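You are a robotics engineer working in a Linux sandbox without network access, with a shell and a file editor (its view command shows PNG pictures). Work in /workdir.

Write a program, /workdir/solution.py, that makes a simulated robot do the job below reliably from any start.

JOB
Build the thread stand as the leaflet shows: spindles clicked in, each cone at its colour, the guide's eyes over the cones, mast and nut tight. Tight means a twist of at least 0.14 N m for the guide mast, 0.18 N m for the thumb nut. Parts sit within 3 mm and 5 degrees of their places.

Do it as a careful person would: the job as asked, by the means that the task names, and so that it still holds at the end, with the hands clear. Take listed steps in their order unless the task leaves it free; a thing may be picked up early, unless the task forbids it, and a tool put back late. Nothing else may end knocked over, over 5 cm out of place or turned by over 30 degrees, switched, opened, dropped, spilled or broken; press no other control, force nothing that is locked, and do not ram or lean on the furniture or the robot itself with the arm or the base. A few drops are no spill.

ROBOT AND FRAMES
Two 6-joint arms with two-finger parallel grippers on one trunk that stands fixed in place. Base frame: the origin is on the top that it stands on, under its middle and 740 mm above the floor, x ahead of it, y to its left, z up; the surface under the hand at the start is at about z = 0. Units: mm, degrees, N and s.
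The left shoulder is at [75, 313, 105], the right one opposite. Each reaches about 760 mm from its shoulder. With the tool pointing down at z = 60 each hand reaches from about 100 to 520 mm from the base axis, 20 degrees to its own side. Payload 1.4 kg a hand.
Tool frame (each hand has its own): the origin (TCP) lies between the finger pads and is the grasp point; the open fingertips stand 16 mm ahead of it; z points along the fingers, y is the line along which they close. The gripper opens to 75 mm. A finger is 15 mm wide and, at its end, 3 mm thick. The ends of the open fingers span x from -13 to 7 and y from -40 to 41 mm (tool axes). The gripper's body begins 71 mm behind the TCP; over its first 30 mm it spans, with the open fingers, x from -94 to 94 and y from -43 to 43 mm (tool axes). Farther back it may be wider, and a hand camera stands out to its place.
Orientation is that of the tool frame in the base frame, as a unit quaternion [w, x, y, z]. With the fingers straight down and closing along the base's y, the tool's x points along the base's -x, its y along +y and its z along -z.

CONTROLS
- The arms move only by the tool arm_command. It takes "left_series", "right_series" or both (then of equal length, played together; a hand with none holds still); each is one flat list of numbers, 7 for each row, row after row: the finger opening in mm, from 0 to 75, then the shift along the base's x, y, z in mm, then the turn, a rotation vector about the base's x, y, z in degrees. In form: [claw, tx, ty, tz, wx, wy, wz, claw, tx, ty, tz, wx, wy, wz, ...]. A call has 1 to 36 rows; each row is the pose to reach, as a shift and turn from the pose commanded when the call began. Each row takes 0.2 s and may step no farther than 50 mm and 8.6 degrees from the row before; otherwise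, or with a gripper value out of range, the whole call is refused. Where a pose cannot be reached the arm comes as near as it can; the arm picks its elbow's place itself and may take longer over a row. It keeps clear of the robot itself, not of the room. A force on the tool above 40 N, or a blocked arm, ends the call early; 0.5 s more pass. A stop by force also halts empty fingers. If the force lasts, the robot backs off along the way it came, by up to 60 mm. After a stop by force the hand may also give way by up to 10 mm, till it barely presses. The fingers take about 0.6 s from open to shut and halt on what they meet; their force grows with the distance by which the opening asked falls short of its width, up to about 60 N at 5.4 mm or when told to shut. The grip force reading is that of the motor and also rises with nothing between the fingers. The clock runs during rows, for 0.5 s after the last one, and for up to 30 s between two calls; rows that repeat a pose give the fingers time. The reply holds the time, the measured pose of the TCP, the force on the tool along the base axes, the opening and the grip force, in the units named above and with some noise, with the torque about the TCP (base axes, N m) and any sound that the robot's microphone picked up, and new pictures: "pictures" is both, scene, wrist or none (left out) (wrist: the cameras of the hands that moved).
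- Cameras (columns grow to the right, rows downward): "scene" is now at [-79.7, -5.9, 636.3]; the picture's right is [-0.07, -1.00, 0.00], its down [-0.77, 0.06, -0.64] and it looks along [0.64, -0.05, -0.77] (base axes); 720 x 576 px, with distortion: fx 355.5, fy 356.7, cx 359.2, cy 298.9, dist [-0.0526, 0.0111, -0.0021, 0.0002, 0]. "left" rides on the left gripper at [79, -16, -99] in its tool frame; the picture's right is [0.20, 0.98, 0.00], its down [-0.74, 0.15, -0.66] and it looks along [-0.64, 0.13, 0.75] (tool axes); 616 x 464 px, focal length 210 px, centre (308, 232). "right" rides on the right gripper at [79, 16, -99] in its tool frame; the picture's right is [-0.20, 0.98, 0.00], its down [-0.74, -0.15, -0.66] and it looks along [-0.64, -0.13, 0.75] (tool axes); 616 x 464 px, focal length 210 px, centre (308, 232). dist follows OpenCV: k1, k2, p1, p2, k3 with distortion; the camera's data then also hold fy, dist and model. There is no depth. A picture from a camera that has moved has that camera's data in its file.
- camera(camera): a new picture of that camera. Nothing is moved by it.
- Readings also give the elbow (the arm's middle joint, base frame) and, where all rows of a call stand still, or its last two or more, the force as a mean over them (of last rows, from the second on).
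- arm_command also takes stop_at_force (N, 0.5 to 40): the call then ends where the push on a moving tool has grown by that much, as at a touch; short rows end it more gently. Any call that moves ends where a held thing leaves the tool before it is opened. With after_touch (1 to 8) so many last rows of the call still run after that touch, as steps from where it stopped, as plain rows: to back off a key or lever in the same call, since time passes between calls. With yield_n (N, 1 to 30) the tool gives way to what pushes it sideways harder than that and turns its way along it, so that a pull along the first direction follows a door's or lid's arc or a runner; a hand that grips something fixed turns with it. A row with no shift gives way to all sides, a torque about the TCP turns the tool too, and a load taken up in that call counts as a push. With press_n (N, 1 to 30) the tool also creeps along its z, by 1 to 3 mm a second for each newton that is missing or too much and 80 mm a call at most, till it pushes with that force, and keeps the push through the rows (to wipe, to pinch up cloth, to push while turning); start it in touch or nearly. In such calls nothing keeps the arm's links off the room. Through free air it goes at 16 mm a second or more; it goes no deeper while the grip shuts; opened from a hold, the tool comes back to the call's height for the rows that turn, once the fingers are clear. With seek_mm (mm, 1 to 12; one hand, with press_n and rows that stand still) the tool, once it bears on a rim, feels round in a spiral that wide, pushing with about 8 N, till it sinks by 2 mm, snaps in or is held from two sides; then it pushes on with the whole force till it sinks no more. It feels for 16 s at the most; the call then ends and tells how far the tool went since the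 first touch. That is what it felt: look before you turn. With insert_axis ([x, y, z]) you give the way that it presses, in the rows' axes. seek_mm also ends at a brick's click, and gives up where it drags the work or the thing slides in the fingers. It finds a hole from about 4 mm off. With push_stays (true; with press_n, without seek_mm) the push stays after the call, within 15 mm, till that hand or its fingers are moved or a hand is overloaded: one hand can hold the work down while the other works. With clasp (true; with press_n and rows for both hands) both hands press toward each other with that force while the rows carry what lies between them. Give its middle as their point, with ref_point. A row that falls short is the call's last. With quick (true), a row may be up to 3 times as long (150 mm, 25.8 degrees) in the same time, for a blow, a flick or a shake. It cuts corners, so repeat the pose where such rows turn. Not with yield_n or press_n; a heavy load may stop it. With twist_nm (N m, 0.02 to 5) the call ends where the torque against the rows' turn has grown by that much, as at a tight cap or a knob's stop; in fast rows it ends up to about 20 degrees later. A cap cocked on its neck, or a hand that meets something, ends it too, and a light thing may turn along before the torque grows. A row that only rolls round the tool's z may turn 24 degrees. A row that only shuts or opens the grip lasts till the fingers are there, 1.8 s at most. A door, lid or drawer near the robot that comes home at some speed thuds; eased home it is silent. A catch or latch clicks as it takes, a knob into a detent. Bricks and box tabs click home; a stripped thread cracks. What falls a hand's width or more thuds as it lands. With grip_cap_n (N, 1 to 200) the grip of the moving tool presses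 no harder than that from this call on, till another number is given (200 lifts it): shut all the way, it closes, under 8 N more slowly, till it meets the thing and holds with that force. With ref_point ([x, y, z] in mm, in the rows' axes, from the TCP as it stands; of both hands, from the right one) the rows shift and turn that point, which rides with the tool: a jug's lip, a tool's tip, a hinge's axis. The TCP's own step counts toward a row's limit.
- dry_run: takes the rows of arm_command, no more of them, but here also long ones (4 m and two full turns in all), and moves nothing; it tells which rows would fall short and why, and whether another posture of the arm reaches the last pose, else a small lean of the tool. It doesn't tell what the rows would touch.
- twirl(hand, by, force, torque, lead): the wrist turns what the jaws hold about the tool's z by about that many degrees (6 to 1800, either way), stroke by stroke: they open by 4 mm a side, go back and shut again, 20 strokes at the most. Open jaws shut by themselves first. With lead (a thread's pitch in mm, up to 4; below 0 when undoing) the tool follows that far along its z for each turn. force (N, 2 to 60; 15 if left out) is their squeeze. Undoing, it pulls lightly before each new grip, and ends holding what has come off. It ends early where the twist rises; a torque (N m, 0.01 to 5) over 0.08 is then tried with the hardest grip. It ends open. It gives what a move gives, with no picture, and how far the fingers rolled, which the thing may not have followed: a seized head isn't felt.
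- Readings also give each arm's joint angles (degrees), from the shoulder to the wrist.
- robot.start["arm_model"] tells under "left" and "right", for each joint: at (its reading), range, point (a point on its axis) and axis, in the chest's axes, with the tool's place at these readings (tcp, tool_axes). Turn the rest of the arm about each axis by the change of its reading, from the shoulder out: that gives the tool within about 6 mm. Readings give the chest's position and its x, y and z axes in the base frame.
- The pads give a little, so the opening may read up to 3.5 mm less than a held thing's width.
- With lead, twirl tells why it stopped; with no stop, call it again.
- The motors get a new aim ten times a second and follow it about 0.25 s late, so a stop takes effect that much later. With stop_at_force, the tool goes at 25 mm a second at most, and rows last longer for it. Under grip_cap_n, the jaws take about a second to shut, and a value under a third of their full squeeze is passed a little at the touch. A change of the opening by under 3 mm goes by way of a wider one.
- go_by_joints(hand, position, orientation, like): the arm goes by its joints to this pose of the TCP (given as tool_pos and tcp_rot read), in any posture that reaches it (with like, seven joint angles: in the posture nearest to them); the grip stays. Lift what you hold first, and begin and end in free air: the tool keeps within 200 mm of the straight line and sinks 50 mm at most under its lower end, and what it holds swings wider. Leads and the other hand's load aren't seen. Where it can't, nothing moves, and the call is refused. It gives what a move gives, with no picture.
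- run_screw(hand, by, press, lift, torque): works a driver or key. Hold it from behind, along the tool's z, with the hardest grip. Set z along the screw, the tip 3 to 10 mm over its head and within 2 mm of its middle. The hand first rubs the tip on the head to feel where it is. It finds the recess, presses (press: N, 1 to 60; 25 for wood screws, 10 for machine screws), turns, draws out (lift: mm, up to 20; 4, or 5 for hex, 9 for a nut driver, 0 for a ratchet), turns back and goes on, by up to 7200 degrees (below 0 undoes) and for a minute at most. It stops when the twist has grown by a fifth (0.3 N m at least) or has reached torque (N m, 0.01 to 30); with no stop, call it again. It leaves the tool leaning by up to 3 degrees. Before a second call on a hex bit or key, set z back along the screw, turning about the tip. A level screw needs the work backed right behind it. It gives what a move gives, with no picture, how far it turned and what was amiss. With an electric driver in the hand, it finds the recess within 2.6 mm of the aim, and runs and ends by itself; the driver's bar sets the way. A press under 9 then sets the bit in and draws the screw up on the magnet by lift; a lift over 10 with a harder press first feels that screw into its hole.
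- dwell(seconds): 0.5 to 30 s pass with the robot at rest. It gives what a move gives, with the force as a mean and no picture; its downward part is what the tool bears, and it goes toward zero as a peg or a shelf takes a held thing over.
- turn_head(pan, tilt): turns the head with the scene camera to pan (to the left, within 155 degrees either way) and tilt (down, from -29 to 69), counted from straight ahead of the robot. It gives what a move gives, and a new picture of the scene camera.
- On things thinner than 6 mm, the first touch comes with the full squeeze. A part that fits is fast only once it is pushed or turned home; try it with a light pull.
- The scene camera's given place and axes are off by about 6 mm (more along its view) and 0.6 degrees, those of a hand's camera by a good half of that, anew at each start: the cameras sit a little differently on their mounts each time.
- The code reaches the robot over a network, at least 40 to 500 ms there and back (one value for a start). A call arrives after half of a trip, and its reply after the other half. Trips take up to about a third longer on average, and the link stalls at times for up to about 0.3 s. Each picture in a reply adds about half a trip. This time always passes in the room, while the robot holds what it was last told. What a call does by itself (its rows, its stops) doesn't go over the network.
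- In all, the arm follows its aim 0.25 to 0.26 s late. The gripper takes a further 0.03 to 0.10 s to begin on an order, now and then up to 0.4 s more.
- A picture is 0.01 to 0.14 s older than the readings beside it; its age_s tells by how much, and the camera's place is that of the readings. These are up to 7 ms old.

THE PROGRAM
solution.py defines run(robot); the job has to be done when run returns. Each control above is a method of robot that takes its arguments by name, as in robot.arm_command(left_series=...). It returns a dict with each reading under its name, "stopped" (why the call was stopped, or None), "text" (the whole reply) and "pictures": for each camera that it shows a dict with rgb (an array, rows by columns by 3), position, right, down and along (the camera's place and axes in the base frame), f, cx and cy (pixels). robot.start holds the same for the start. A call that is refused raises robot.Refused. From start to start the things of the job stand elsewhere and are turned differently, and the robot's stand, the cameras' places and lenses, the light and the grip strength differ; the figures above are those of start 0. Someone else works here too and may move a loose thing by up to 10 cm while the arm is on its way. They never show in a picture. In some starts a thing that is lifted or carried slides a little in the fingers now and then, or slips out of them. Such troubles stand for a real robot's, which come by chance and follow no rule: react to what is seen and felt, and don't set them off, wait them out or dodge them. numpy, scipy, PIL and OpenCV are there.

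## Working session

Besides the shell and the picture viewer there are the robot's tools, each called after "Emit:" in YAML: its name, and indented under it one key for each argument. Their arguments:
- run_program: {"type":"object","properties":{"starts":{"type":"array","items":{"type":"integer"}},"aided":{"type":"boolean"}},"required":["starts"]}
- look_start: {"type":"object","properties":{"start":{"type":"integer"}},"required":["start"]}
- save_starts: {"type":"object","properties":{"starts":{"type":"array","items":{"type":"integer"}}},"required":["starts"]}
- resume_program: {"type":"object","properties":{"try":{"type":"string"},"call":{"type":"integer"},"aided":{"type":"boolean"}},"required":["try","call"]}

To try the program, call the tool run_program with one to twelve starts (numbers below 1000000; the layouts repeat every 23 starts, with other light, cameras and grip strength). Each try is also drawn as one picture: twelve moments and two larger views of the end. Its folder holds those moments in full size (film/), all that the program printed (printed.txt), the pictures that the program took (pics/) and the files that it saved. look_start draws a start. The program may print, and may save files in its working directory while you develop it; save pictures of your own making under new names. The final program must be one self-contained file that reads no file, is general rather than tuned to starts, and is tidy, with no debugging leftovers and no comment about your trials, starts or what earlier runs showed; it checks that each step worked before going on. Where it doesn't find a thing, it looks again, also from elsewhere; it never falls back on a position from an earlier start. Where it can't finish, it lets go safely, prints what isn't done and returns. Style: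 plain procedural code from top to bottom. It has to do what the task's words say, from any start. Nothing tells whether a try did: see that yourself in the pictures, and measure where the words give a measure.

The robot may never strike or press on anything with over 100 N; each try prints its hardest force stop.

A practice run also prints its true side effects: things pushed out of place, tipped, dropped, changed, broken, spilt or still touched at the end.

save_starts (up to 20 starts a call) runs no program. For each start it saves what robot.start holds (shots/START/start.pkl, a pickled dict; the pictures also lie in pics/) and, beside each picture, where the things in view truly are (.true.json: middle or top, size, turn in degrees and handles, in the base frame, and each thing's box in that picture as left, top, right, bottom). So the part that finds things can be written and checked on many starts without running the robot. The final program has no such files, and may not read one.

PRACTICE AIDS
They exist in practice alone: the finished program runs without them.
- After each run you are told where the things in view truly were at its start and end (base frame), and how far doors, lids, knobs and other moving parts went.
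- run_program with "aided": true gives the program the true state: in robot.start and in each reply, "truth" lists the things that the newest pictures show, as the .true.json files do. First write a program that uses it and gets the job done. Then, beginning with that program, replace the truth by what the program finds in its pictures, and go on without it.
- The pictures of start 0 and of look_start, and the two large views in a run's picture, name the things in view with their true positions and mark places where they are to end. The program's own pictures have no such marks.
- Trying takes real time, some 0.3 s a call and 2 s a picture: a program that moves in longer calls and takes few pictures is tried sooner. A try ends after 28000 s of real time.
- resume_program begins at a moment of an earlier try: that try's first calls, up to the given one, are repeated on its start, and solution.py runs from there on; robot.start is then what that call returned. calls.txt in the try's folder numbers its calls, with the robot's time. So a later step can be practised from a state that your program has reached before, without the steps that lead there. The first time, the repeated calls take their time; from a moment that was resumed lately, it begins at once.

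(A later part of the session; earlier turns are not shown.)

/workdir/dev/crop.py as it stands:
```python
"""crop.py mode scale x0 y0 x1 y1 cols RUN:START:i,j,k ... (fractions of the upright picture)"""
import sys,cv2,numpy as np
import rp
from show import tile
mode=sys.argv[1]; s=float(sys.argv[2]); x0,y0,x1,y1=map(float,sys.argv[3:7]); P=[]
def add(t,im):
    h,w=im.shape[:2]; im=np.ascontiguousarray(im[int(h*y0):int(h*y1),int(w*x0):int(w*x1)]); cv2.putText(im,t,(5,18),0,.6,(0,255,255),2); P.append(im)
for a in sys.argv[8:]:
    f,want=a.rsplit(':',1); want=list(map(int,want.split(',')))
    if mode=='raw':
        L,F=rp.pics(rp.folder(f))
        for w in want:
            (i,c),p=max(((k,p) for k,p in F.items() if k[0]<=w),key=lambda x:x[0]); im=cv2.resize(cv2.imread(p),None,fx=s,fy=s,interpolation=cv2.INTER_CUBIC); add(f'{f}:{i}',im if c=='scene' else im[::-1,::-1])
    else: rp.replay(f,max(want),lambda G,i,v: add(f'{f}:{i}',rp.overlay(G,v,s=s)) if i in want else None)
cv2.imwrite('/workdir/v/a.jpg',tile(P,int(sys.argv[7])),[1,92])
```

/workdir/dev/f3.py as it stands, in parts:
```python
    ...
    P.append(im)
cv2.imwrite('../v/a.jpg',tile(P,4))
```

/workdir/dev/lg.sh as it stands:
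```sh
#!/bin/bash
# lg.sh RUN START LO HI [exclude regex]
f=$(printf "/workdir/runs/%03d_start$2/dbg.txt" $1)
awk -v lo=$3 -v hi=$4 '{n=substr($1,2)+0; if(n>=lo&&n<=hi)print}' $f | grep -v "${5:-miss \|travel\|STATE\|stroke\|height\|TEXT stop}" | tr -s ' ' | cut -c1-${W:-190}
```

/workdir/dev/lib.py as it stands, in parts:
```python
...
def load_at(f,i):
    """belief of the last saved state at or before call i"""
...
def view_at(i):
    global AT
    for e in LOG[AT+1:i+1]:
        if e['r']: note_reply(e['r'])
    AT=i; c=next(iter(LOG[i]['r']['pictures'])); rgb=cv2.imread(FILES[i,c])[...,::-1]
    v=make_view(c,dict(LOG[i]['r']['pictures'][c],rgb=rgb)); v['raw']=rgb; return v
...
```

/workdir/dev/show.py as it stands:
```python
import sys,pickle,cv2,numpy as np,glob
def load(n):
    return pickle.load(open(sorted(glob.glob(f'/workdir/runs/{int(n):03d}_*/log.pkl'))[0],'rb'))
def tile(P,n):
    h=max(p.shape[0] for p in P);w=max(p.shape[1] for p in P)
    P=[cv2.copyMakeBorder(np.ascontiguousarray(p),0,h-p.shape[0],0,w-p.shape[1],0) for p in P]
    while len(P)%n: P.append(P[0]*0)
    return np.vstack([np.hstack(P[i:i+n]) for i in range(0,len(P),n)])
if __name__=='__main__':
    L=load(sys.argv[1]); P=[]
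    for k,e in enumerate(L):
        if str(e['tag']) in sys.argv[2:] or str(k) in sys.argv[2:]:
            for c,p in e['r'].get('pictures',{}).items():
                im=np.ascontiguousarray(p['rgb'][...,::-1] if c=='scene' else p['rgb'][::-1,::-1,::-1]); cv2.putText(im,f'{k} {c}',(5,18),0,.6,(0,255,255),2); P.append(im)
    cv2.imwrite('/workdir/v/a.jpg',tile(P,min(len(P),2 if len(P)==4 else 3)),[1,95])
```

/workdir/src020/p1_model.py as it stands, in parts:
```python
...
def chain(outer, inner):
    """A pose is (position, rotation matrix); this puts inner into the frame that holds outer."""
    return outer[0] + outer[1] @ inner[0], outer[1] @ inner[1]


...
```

```bash
cd /workdir/dev; export OMP_NUM_THREADS=1 OPENBLAS_NUM_THREADS=1; cat > at.py <<'E'
"""at.py cols RUN:START:x,y:lo-hi[:n] ... : crops about a table point from the pictures in which it is largest"""
exec(open('lib.py').read())
import rp
P=[]
for a in sys.argv[2:]:
    r,s,xy,rng_,*n=a.split(':'); lo,hi=map(int,rng_.split('-')); X=np.r_[list(map(float,xy.split(','))),15][:3]; load_at(f'{r}:{s}',lo); C=[]
    for (i,c) in sorted(FILES):
        if lo<=i<=hi:
            p=LOG[i]['r']['pictures'][c]; d=X-p['position']; l=np.array([d@p[k] for k in ('right','down','along')]); u=l[:2]/l[2]*p['f']+[p['cx'],p['cy']]
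            if l[2]>40 and 20<u[0]<2*p['cx']-20 and 20<u[1]<2*p['cy']-20: C.append((l[2]/p['f'],i,c,u))
    n=int(n[0]) if n else 4; S=[x for x in C if x[2]=='scene'][-1:]+sorted(sorted([x for x in C if x[2]!='scene'],key=lambda x:x[0])[:n],key=lambda x:x[1])
    for mm,i,c,u in S[:n]:
        w=int(float(os.environ.get('MM',260))/mm); im=cv2.resize(cv2.getRectSubPix(cv2.imread(FILES[i,c]),(w,w),tuple(map(float,u))),(400,400),interpolation=cv2.INTER_CUBIC)
        im=np.ascontiguousarray(im if c=='scene' else im[::-1,::-1]); cv2.putText(im,f'{s}:{i}',(5,18),0,.6,(0,255,255),2); P.append(im)
cv2.imwrite('../v/a.jpg',tile(P,int(sys.argv[1])))
E
python3 at.py 4 20:112:305,50:570-667 20:114:304,9:835-922 20:104:284,-124:1365-1614 20:93:296,-112:745-904
for x in "112 570 667" "114 835 922" "104 1365 1500" "93 745 912"; do ./lg.sh 20 $x | grep "find guide\|PLAN" | grep "(" | cut -c1-130 | head -14; echo; done
```

```text
[575] find guide scene True (0.94, 0.58, 306, 53, 0, -75) (0.94, 0.57, 312, 56, 0, -54) (0.82, 0.49, 297, 53, 180, -151) (0.79, 0.
[590] find guide right False (0.47, 0.28, 306, 50, 0, -149) (0.45, 0.27, 306, 50, 0, 83) (0.39, 0.22, 306, 50, 180, 87) (0.37, 0.2
[594] find guide scene True (0.85, 0.49, 306, 53, 0, -78) (0.84, 0.46, 312, 56, 0, -54) (0.72, 0.39, 297, 53, 180, -162) (0.67, 0.
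[608] find guide right False (0.49, 0.29, 306, 50, 0, 62) (0.47, 0.28, 306, 50, 0, -34) (0.4, 0.22, 306, 50, 180, -112) (0.37, 0.2
[612] find guide scene False (0.76, 0.39, 306, 53, 0, -77) (0.74, 0.37, 312, 56, 0, -53) (0.63, 0.29, 297, 53, 180, -148) (0.59, 0
[614] find guide scene False (0.69, 0.35, 306, 56, 0, -44) (0.64, 0.3, 300, 56, 180, -166) (0.63, 0.3, 312, 53, 0, -118) (0.54, 0.
[616] find guide scene False (0.71, 0.34, 312, 56, 0, -49) (0.65, 0.32, 312, 56, 0, -63) (0.63, 0.31, 300, 56, 180, -179) (0.52, 0
[618] find guide scene False (0.72, 0.36, 306, 53, 0, -59) (0.71, 0.35, 312, 56, 0, -58) (0.61, 0.3, 297, 53, 180, -165) (0.6, 0.2
[621] find guide left False (0.52, 0.27, 312, 50, 0, -170) (0.52, 0.27, 309, 53, 0, -172) (0.36, 0.17, 309, 53, 180, -15)
[624] find guide left False (0.39, 0.11, 315, 47, 0, 179)
[633] find guide right False (0.39, 0.19, 315, 56, 180, -97) (0.38, 0.16, 315, 56, 180, -145) (0.37, 0.15, 315, 56, 0, -155) (0.25
[648] find guide right False (0.46, 0.24, 306, 68, 0, 118) (0.41, 0.18, 309, 65, 0, 104) (0.34, 0.13, 312, 59, 180, -133)

[839] find guide scene True (0.9, 0.54, 315, 11, 0, -79) (0.86, 0.5, 312, 14, 0, -53) (0.78, 0.49, 303, 14, 180, 145) (0.61, 0.34,
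[850] find guide right False (0.43, 0.25, 312, 17, 0, 154)
[853] find guide scene True (0.81, 0.45, 315, 11, 0, -131) (0.76, 0.4, 315, 11, 0, -50) (0.67, 0.38, 303, 14, 180, 142) (0.5, 0.24
[863] find guide right False (0.38, 0.21, 315, 17, 0, 43)
[866] find guide scene False (0.69, 0.33, 315, 11, 0, -76) (0.69, 0.32, 312, 14, 0, -61) (0.57, 0.29, 303, 14, 180, 145) (0.43, 0.
[868] find guide scene False (0.64, 0.31, 312, 11, 0, -160) (0.63, 0.31, 312, 11, 0, -147) (0.55, 0.27, 300, 14, 180, 143) (0.48, 
[870] find guide scene False (0.65, 0.32, 312, 11, 0, -151) (0.64, 0.31, 309, 14, 0, -94) (0.59, 0.29, 300, 14, 180, 175) (0.36, 0
[872] find guide scene False (0.63, 0.28, 309, 14, 0, -92) (0.59, 0.29, 300, 14, 180, 149) (0.58, 0.25, 312, 11, 0, -48) (0.51, 0.
[876] find guide left False (0.49, 0.27, 309, 8, 0, 14) (0.45, 0.23, 309, 8, 0, -91) (0.41, 0.22, 309, 8, 180, 1) (0.32, 0.13, 309
[879] find guide left False (0.45, 0.17, 315, -1, 180, 95) (0.34, 0.13, 315, -1, 0, 128) (0.31, 0.14, 315, 2, 0, 124)
[888] find guide right False (0.41, 0.17, 318, 14, 180, -77) (0.39, 0.14, 318, 14, 0, -57) (0.37, 0.14, 318, 14, 180, -18) (0.22, 
[903] find guide right False (0.48, 0.23, 309, 20, 0, 115) (0.32, 0.09, 306, 14, 180, -62) (0.3, 0.08, 291, 2, 180, 77)

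[1378] find guide scene False (0.5, 0.34, 318, -67, 180, -11) (0.36, 0.2, 321, -70, 0, -96) (0.06, -0.12, 474, 248, 180, -131) (-0
[1380] find guide scene False (0.54, 0.3, 300, -7, 0, 51) (0.09, -0.09, 477, 239, 180, 141) (0.07, -0.13, 474, 242, 180, -3)
[1382] find guide scene False (0.57, 0.35, 318, -67, 180, 165) (0.52, 0.28, 300, -7, 0, 132) (0.51, 0.29, 300, -7, 0, 95) (0.5, 0.
[1384] find guide scene False (0.55, 0.36, 318, -67, 180, 156) (0.49, 0.29, 303, -7, 0, -14) (0.39, 0.2, 330, -67, 0, 18)
[1386] find guide scene False (0.51, 0.34, 318, -67, 180, -137) (0.51, 0.29, 303, -7, 0, -20) (0.4, 0.22, 330, -67, 0, 1) (0.01, -
[1388] find guide scene False (0.52, 0.29, 300, -7, 0, 10) (0.11, -0.05, 477, 242, 180, -46) (0.09, -0.11, 477, 239, 180, 155)
[1390] find guide scene False (0.51, 0.35, 318, -67, 180, 125) (0.47, 0.28, 330, -67, 0, 5) (0.47, 0.23, 300, -7, 0, -30) (0.44, 0
[1392] find guide scene False (0.53, 0.34, 318, -67, 180, -152) (0.5, 0.28, 303, -7, 0, -15) (0.44, 0.24, 330, -67, 0, 82) (0.05, 
[1474] find guide scene True (0.83, 0.49, 282, -130, 180, 146) (0.75, 0.39, 288, -133, 0, 86) (0.52, 0.34, 318, -67, 180, -124) (0
[1498] find guide left False (0.55, 0.32, 285, -130, 180, 17) (0.48, 0.26, 282, -133, 0, -92) (0.37, 0.21, 285, -130, 0, -69) (0.3

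[758] find guide scene True (1.06, 0.69, 297, -112, 180, 139) (0.81, 0.51, 303, -115, 0, -178)
[773] find guide left False (0.72, 0.45, 300, -109, 179, 167) (0.72, 0.45, 297, -112, 179, 161) (0.71, 0.44, 297, -112, 179, 166) 
[777] find guide scene True (1.0, 0.58, 297, -112, 180, 134) (0.75, 0.41, 303, -115, 0, 180)
[791] find guide left False (0.7, 0.43, 297, -112, 179, 156) (0.68, 0.42, 300, -109, 180, 136) (0.68, 0.42, 297, -112, 179, 154) (
[795] find guide scene True (0.91, 0.49, 297, -112, 180, 131) (0.64, 0.3, 303, -115, 0, -178)
[809] find guide left False (0.71, 0.44, 300, -109, 179, 153) (0.71, 0.44, 297, -112, 179, 154) (0.7, 0.43, 297, -112, 179, 161) (
[813] find guide scene False (0.82, 0.39, 297, -112, 180, 140) (0.55, 0.21, 303, -115, 0, -179)
[815] find guide scene False (0.73, 0.35, 297, -112, 180, 160) (0.5, 0.18, 303, -115, 0, 172)
[817] find guide scene False (0.76, 0.37, 297, -112, 180, 137) (0.52, 0.32, 351, 47, 0, 25) (0.52, 0.18, 303, -115, 0, 146)
[819] find guide scene False (0.76, 0.36, 297, -112, 180, 132) (0.54, 0.21, 303, -115, 0, 180) (0.33, 0.17, 513, 2, 180, 33)
[822] find guide right False (0.68, 0.32, 297, -112, 180, 84) (0.41, 0.13, 297, -112, 0, -82)
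[845] find guide left False (0.58, 0.25, 297, -112, 180, 137) (0.29, 0.04, 309, -121, 0, -34)
[851] find guide right False (0.65, 0.3, 297, -112, 180, 178) (0.32, 0.05, 300, -109, 0, -85)
[876] find guide scene False (0.77, 0.36, 297, -112, 180, 132) (0.55, 0.22, 303, -115, 0, 177) (0.33, 0.18, 513, 2, 180, 41)
```

View /workdir/v/a.jpg

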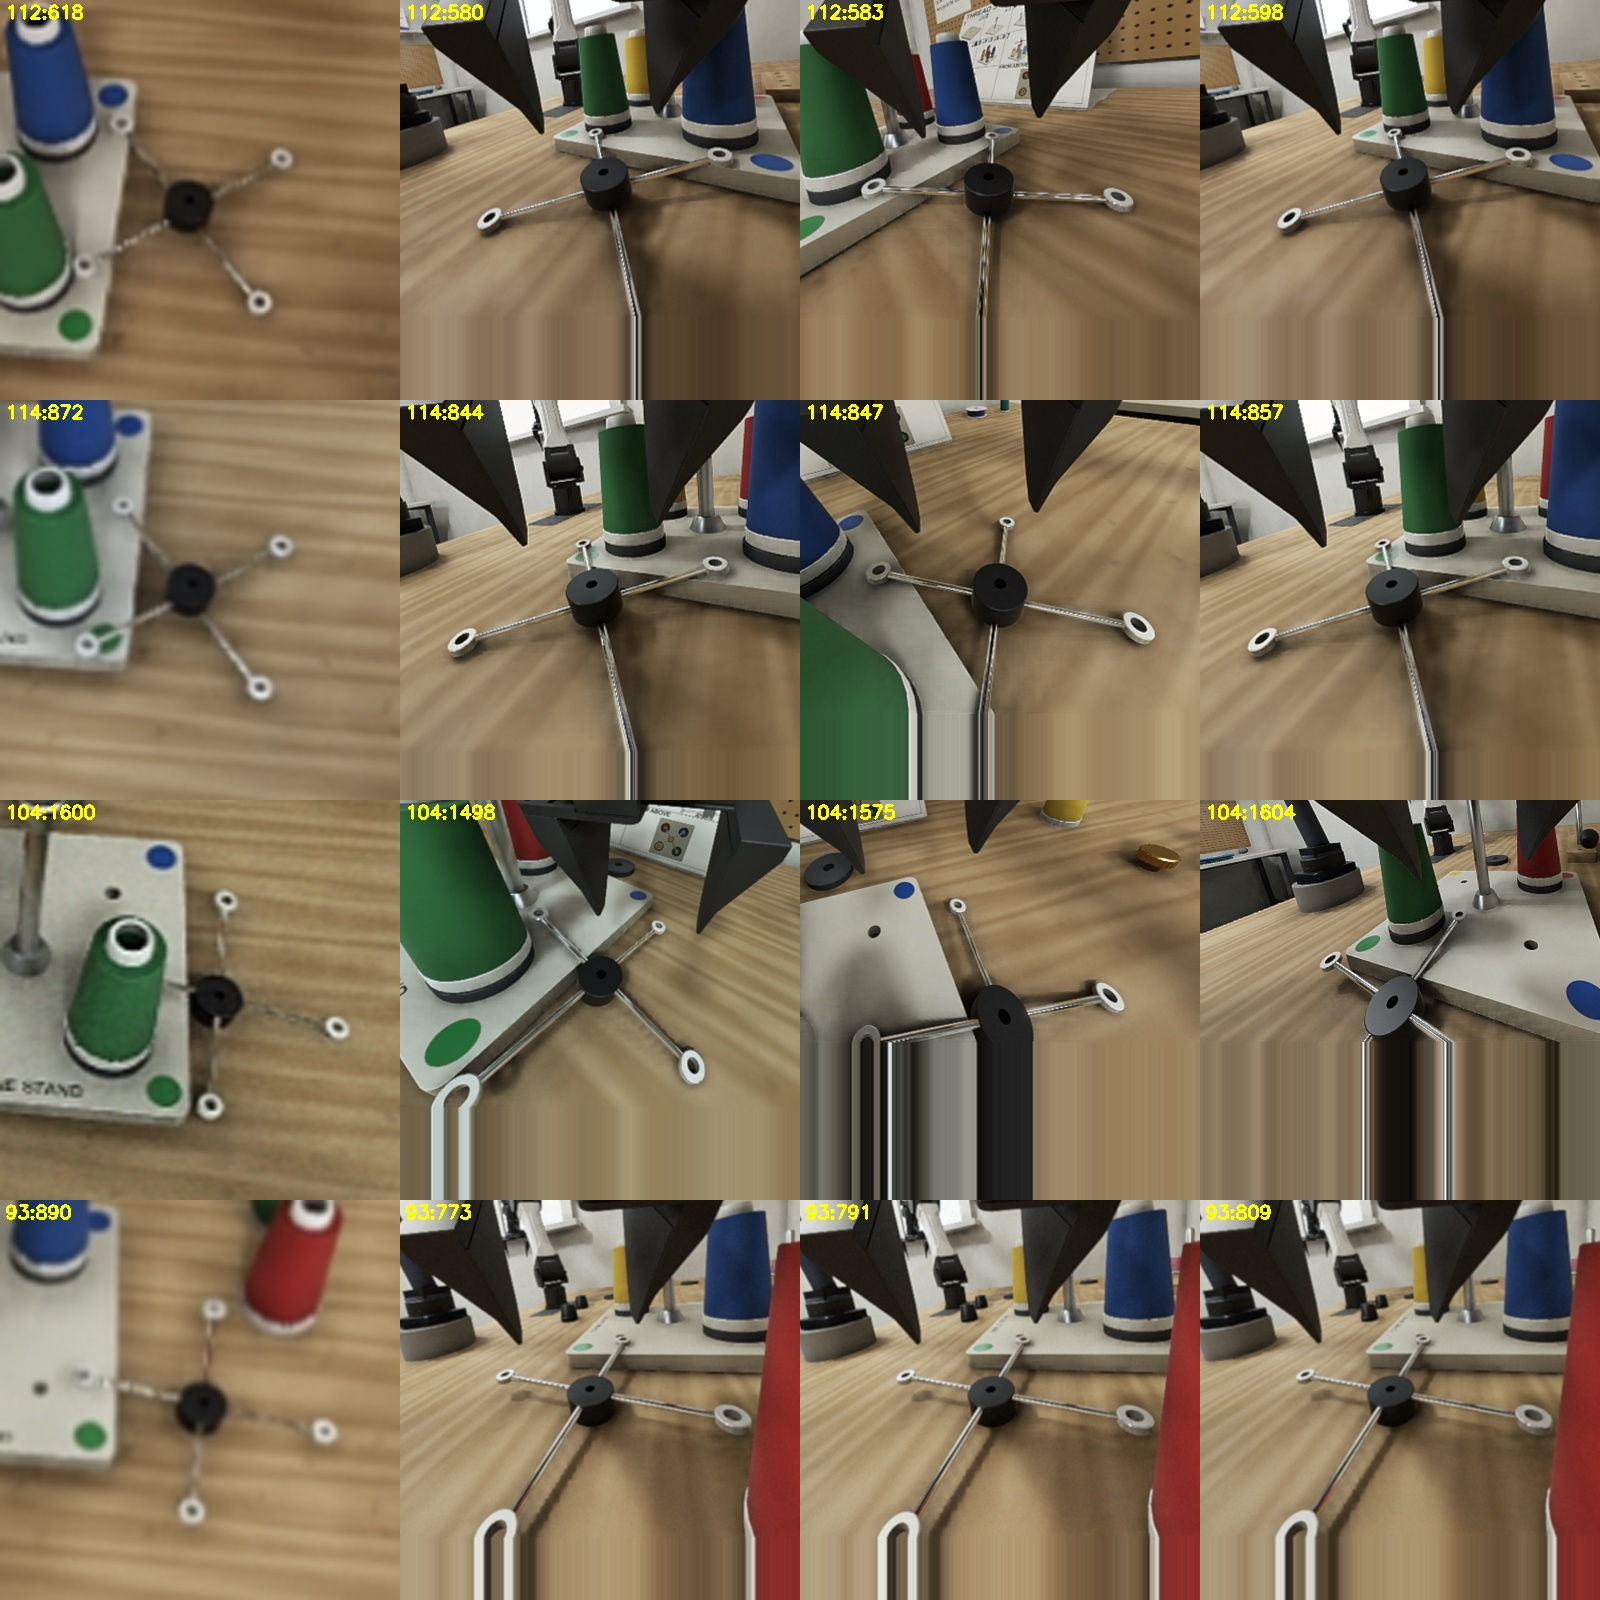

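```bash
cd /workdir/dev; export OMP_NUM_THREADS=1 OPENBLAS_NUM_THREADS=1; W=170 ./lg.sh 20 113 62 84 | grep "find\|PLAN\|TROU"; echo; W=170 ./lg.sh 20 97 62 520 | grep "find.*(\|PLAN\|TROU\|gap\|held" | awk 'NR<9||/PLAN|TROU|gap|held|True/' | head -60; echo;  W=170 ./lg.sh 20 104 62 175 | grep -v "look\|seen at"| head -50
```

```text
[63] TROUBLE practice drop
[72] find mast scene True (0.97, 0.6, 212, -340, 91, 161) (0.83, 0.53, 235, -348, 91, -20) (0.82, 0.51, 185, -331, 91, 161) (0.81, 0.52, 213, -340, 91, -18)
[82] find mast right True (1.02, 0.67, 200, -337, 90, 161) (1.02, 0.66, 209, -340, 90, 161) (1.01, 0.66, 206, -340, 90, 161) (0.84, 0.53, 182, -331, 92, 161)
[82] TROUBLE there is no way to get hold of the mast

[63] TROUBLE practice drop
[72] find mast scene True (0.85, 0.53, 309, -95, 91, -129) (0.78, 0.53, 319, -70, 91, 47) (0.74, 0.56, 216, -664, 91, -1) (0.74, 0.49, 609, -103, 91, -90)
[87] find mast left False (0.66, 0.39, 309, -95, 91, -129) (0.66, 0.39, 291, -85, 91, -128) (0.61, 0.38, 306, -87, 91, -125) (0.57, 0.37, 311, -85, 91, -125)
[91] find mast scene True (0.8, 0.45, 309, -95, 91, -129) (0.76, 0.55, 216, -664, 91, -1) (0.73, 0.49, 609, -103, 91, -90) (0.71, 0.44, 319, -70, 91, 47)
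[101] find mast right False (0.31, 0.2, 223, -718, 91, 40) (0.3, 0.22, 130, -704, 91, 62) (0.29, 0.19, 118, -722, 91, 52) (0.2, 0.16, 410, -707, 91, 147)
[104] find mast scene True (0.82, 0.46, 219, -664, 91, -1) (0.65, 0.5, 609, -100, 91, -90) (0.65, 0.43, 309, -95, 91, -131) (0.56, 0.44, 319, -70, 91, 47)
[117] find mast right False (0.5, 0.3, 604, -85, 91, -88) (0.47, 0.28, 618, -97, 91, -88) (0.41, 0.28, 609, -100, 91, -84) (0.36, 0.24, 675, -125, 91, -141)
[121] find mast scene False (0.71, 0.43, 309, -95, 91, -131) (0.7, 0.39, 609, -103, 91, -90) (0.64, 0.44, 319, -70, 91, 47) (0.63, 0.45, 216, -664, 91, -1)
[180] find mast right True (0.61, 0.5, 567, -713, 91, 140) (0.58, 0.5, 588, -713, 91, 143) (0.55, 0.43, 544, -707, 91, 136) (0.52, 0.41, 559, -722, 91, 138)
[192] TROUBLE no mast is to be found
[202] find mast scene True (0.66, 0.48, 309, -95, 91, -131) (0.62, 0.41, 552, -649, 0, 69) (0.6, 0.38, 567, -664, 0, 13) (0.57, 0.48, 316, -73, 91, 48)
[224] find mast scene True (0.7, 0.5, 238, 38, 91, 86) (0.67, 0.37, 309, -95, 91, -132) (0.66, 0.4, 608, -97, 91, -90) (0.59, 0.32, 319, -70, 91, 48)
[276] find mast left True (0.75, 0.48, 307, -61, 91, 45) (0.7, 0.46, 336, -62, 91, -131) (0.53, 0.39, 313, -66, 91, 50) (0.49, 0.29, 315, -98, 91, -132)
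[360] TROUBLE no mast is to be found
[366] find mast scene True (0.65, 0.43, 219, -664, 91, -2) (0.64, 0.39, 609, -100, 91, -90) (0.59, 0.4, 192, -664, 91, -2) (0.56, 0.21, 312, -92, 91, -130)
[384] find mast scene True (0.64, 0.45, 628, -722, 91, 136) (0.57, 0.41, 570, -667, 0, 48) (0.56, 0.4, 552, -649, 0, 70) (0.55, 0.38, 504, -649, 0, 53)
[438] find mast right True (0.65, 0.43, 544, -707, 91, 137) (0.62, 0.42, 588, -713, 91, 143) (0.54, 0.34, 567, -713, 91, 140) (0.53, 0.35, 563, -701, 91, 141)
[511] find mast right True (0.67, 0.42, 588, -713, 91, 143) (0.57, 0.31, 544, -707, 91, 136) (0.55, 0.33, 552, -698, 91, 139) (0.52, 0.27, 567, -713, 91, 140)

[63] TEXT heard: thud
[63] TROUBLE practice drop
[69] glance []
[72] find mast scene True (0.9, 0.55, 198, -299, 91, -180) (0.67, 0.47, 520, -94, 91, 91) (0.67, 0.44, 536, -100, 91, -88) (0.65, 0.46, 512, 71, 91, -87)
[73] glance []
[85] find mast right True (1.01, 0.62, 201, -298, 91, -179) (1.01, 0.62, 201, -298, 91, -179) (1.01, 0.62, 198, -298, 91, -179) (0.88, 0.53, 198, -277, 91, -179)
[85] PLAN nut right 1.40 20.00 [ 190.03 -255.82 -0.21] [ 350. -380. 0.]
[96] gap 28.20 [0.21 0.34 0.15]
[98] held 28.20 0 [-0.2 -0.2 0.1 0.14 0.68 -0.02]
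[107] PLAN mast left 20.36 90.00 [ 296.55 -298.59 16.56] [237.74 457.31 17. ]
[121] gap 12.80 [-0.55 1.15 -1.54]
[123] held 12.80 0 [-0.35 0.34 -0.95 -0. 0.2 0.26]
[132] PLAN mast left 2.32 80.00 [234.08 455.97 17.01] [0. 0. 0.]
[140] gap 26.80 [-0.4 0.5 -0.29]
[142] held 26.80 0 [ 0.17 0.45 0.62 0.36 -0.37 0.17]
[146] held 26.80 0 [ 0.31 -0.1 -0.88 -0.08 0.29 -0.05]
[148] held 26.80 0 [-0.01 0.09 0.82 0.01 -0.39 0.05]
[148] aim [0. 0.] [0. 0.]
[154] lowered [ 2.98 -4.7 -2.02] [-0.2 -0.2 0.9]
[156] held 26.60 0 [ 0.42 -0.05 -1.79 0.47 0.62 0.07]
[156] aim [-1.5 1.5] [0. 0.]
[159] lowered [ 5.04 -4.46 -1.46] [ 0.6 -0.3 -1.4]
[161] held 26.60 0 [ 0.24 -0.03 -1.05 0.26 0.36 0.04]
[161] aim [-2.1 2.1] [0. 0.]
[165] lowered [ 0.91 -3.76 -4.03] [ 0.4 -0.1 -2.5]
[166] lowered [ 2.26 -3.22 -6.64] [ 0.4 -1. 0.1]
[167] held 26.60 0 [ 0.16 -0.05 -0.81 0.09 0.29 -0.01]
[169] held 26.60 0 [ 0.07 -0. -0.37 -0.02 0.12 -0. ]
[169] aim [-2.34 2.34] [0. 0.]
```

```bash
cd /workdir/dev; export OMP_NUM_THREADS=1 OPENBLAS_NUM_THREADS=1; W=150 ./lg.sh 20 108 179 296 | cut -c1-150
```

```text
[180] TEXT heard: thud
[180] TROUBLE practice drop
[186] glance []
[190] look scene plate:Y pad 2:Y pad 1:Y adapter 3:Y nut:Y guide:Y adapter 2:Y adapter 1:Y adapter 0:Y blue:Y pad 3:Y green:Y pad 0:Y red:Y yellow:Y m
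[190] find spindle 0 scene True (0.98, 0.57, 402, 50, 90, 41) (0.97, 0.57, 412, 50, 90, -138) (0.73, 0.41, 385, 36, 90, 42) (0.65, 0.36, 382, 32, 90, 
[191] glance []
[194] look left plate:Y pad 3:Y adapter 0:Y pad 0:Y green:Y spindle 0:Y mast:Y rack:Y
[201] look right plate:Y pad 0:Y pad 1:Y adapter 0:Y pad 2:Y spindle 0:Y rack:Y
[208] look left plate:Y pad 0:Y pad 3:Y green:Y spindle 0:Y mast:Y
[208] find spindle 0 left True (0.88, 0.53, 400, 48, 90, 41) (0.88, 0.53, 399, 50, 90, 41) (0.87, 0.52, 390, 44, 90, 41) (0.86, 0.53, 404, 41, 90, 41)
[208] PLAN spindle 0 right 12.76 115.00 [359.69 12.81 21.83] [ 256.5 -394.1 6. ]
[215] look right spindle 0:Y(0.73/0.54/1.0/0.5) plate:Y pad 1:Y pad 3:Y pad 0:Y rack:Y
[217] look right spindle 0:Y(0.72/0.61/1.0/0.7)
[221] gap 10.50 [-3.57 2.36 -0.87]
[223] look right spindle 0:Y(0.76/0.65/0.7/1.0)
[223] held 10.50 0 [ 0.65 -0.52 -0.51 -0.18 -0.13 -0.16]
[227] look right spindle 0:Y(0.82/0.76/0.7/0.6)
[232] look right spindle 0:Y(0.85/0.70/0.9/0.4)
[232] PLAN spindle 0 right 4.82 65.00 [ 255.2 -392.7 6. ] [ 56. -56. -11.]
[235] look right spindle 0:Y(0.79/0.69/1.0/0.4)
[237] look right spindle 0:Y(0.76/0.71/1.0/0.3)
[245] gap 10.50 [-0.81 1.2 -1.42]
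[247] look right spindle 0:Y(0.83/0.74/0.7/1.1)
[247] held 10.50 0 [ 0.26 -0.74 0.82 0.03 0.22 -0.52]
[250] look right spindle 0:Y(0.79/0.58/0.7/0.4) plate:Y(0.95/0.74/0.5/0.9)
[250] held 10.50 0 [-0.12 0.12 -0.65 -0.03 0.09 0.05]
[252] SLIDE spindle 0 20.00 1.59 1.40
[252] look right spindle 0:Y(0.93/0.67/0.6/0.4) plate:Y(0.98/0.69/0.4/0.5)
[252] held 10.50 0 [17.57 -0.21 8.14 0.11 0.01 0.02]
[252] aim [0. 0.] [0. 0.]
[257] lowered [-0.81 -0.93 -9.51] [-0.9 0. -1.1]
[258] look right spindle 0:Y(0.81/0.61/0.8/0.3) plate:Y(0.98/0.72/0.4/0.5)
[258] held 10.50 0 [-0.27 -0.04 0.24 -0.05 -0.22 -0.04]
[258] seen at [ -1.47 -1.14 -10.11] 0.08
[260] press 6 [-0.8 -1.8 4.7] [ -2.03 -1.09 -10.93]
[262] look right spindle 0:Y(0.92/0.65/0.6/0.4) plate:Y(0.98/0.70/0.4/0.6)
[262] held 10.50 0 [ 0.03 -0. -0.08 -0.04 0.06 -0.02]
[263] press 9 [-1.9 -2.1 8.3] [ 3.29 0.49 -2.1 ]
[265] look right spindle 0:Y(0.95/0.68/0.6/0.7) plate:Y(0.95/0.65/0.5/0.3)
[265] held 10.50 0 [ 0.11 0.01 -0.06 -0.09 0.18 -0.02]
[266] press 13 [-1.7 -1. 10.5] [ 3.04 1.43 -5.18]
[268] look right spindle 0:Y(0.92/0.69/0.6/1.2 SLID) plate:Y(0.94/0.62/0.5/0.4)
[268] held 10.50 0 [ 4.37 0.39 -9.2 0.02 5.49 0.23]
[269] press 18 [-1.5 0. 12.3] [ 3.27 3.04 -6.16]
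[271] look right spindle 0:Y(0.95/0.70/0.6/1.9 SLID) plate:Y(0.92/0.61/0.5/0.7)
[271] held 10.50 0 [ 2.19 0.09 -16.52 0.31 8.8 0.23]
[271] TROUBLE the spindle does not click in
[273] TEXT heard: thud
[275] glance []
[278] look right plate:Y(1.00/0.94/0.4/0.4) spindle 0:N(0.26/0.19/0.9/0.8) mast:Y
[278] PLACED spindle 0 False [0. 0. 0.] 0.00 -31.34
[281] look right plate:Y(0.98/0.87/0.7/0.8) spindle 0:Y(0.63/0.63/0.9/0.9) mast:Y
[281] PLACED spindle 0 True [ 0.1 -0.02 1.13] 0.05 -31.34
[284] look scene plate:Y pad 2:Y pad 1:Y adapter 3:Y nut:Y guide:Y adapter 2:Y adapter 1:Y adapter 0:Y blue:Y pad 3:Y green:Y pad 0:Y red:Y yellow:Y m
[284] REGRASP spindle 0 right 1.89
[288] look right plate:Y(0.96/0.81/0.7/0.2) spindle 0:Y(0.41/0.34/0.9/0.8) green:Y mast:Y
[290] look right spindle 0:N(0.35/0.26/0.9/1.2)
[294] TROUBLE the fingers missed the spindle
```

```bash
cd /workdir/dev; export OMP_NUM_THREADS=1 OPENBLAS_NUM_THREADS=1; python3 crop.py raw 1.6 .28 .3 .72 .85 4 20:108:247,250,252,258,262,271,278,281; cp ../v/a.jpg ../v/b.jpg; MM=330 python3 at.py 4 20:113:200,-337:63-82 20:97:309,-95:63-87 20:92:495,260:272-400; W=200 ./lg.sh 20 104 142 175 "xxx" | head -60
```

```text
[142] look left mast:Y(0.97/0.76/0.5/0.9)
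[142] held 26.80 0 [ 0.17 0.45 0.62 0.36 -0.37 0.17]
[142] travel left 320 19.69
[146] look left mast:Y(0.73/0.71/0.5/0.4) plate:?()
[146] held 26.80 0 [ 0.31 -0.1 -0.88 -0.08 0.29 -0.05]
[148] look left mast:Y(0.72/0.73/0.5/0.5) plate:?()
[148] held 26.80 0 [-0.01 0.09 0.82 0.01 -0.39 0.05]
[148] aim [0. 0.] [0. 0.]
[148] miss [ 1.23 -0.96 2.41] [-0.67 -0.3 0.33]
[149] miss [ 2.64 -4.12 4.66] [-0.74 -0.33 0.09]
[150] miss [ 1.79 -3.36 3.76] [-0.52 -0.2 0.06]
[151] miss [-1.96 -0.23 0.48] [ 0.36 0.35 -0.13]
[152] miss [ 0.43 -3.13 4. ] [-0.38 -0.25 0.13]
[153] miss [0.45 0.11 2.02] [ 0.16 -0.05 0.61]
[154] lowered [ 2.98 -4.7 -2.02] [-0.2 -0.2 0.9]
[156] look left mast:Y(0.71/0.74/0.5/0.6) plate:?()
[156] held 26.60 0 [ 0.42 -0.05 -1.79 0.47 0.62 0.07]
[156] aim [-1.5 1.5] [0. 0.]
[156] miss [-0.88 -2.39 1.83] [-1.05 -0.94 0.36]
[157] miss [ 2.9 -0.88 1.97] [-0.56 -0.88 1.34]
[158] miss [-0.17 0.5 -0.75] [-0.31 -0.07 1.39]
[159] lowered [ 5.04 -4.46 -1.46] [ 0.6 -0.3 -1.4]
[161] look left mast:Y(0.71/0.72/0.5/0.4) plate:?()
[161] held 26.60 0 [ 0.24 -0.03 -1.05 0.26 0.36 0.04]
[161] aim [-2.1 2.1] [0. 0.]
[161] miss [-2.38 -0.94 2.14] [-0.58 -0.71 0.09]
[162] miss [ 1.79 -2.51 4.09] [-0.7 -0.94 0.62]
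[163] miss [ 0.59 -0.45 2. ] [-0.26 -0.61 0.54]
[164] miss [ 0.24 -0.03 -0.94] [ 0.09 -0.36 0.58]
[165] lowered [ 0.91 -3.76 -4.03] [ 0.4 -0.1 -2.5]
[166] lowered [ 2.26 -3.22 -6.64] [ 0.4 -1. 0.1]
[167] look left mast:Y(0.70/0.74/0.5/0.5) plate:?()
[167] held 26.60 0 [ 0.16 -0.05 -0.81 0.09 0.29 -0.01]
[167] seen at [ 4.7 -4.4 -4.97] 0.38
[169] look left mast:Y(0.74/0.73/0.5/0.3) plate:?()
[169] held 26.60 0 [ 0.07 -0. -0.37 -0.02 0.12 -0. ]
[169] aim [-2.34 2.34] [0. 0.]
[169] miss [-0.87 -0.08 -0.76] [-0.57 -0.5 0.13]
[170] miss [ 4.04 -2.49 3.73] [-1.06 -0.99 0.63]
[171] miss [-0.38 0.94 -1.6 ] [ 0.02 -0.08 0.05]
[172] miss [-0.47 0.85 -1.6 ] [ 0.02 -0.08 0.05]
[173] miss [-0.44 0.81 -1.63] [ 0. -0.1 0.05]
[174] miss [ 1.56 -1.94 1.39] [-0.63 -0.54 0.06]
[175] miss [ 0.76 -0.57 2.85] [-0.64 -0.57 0.08]
```

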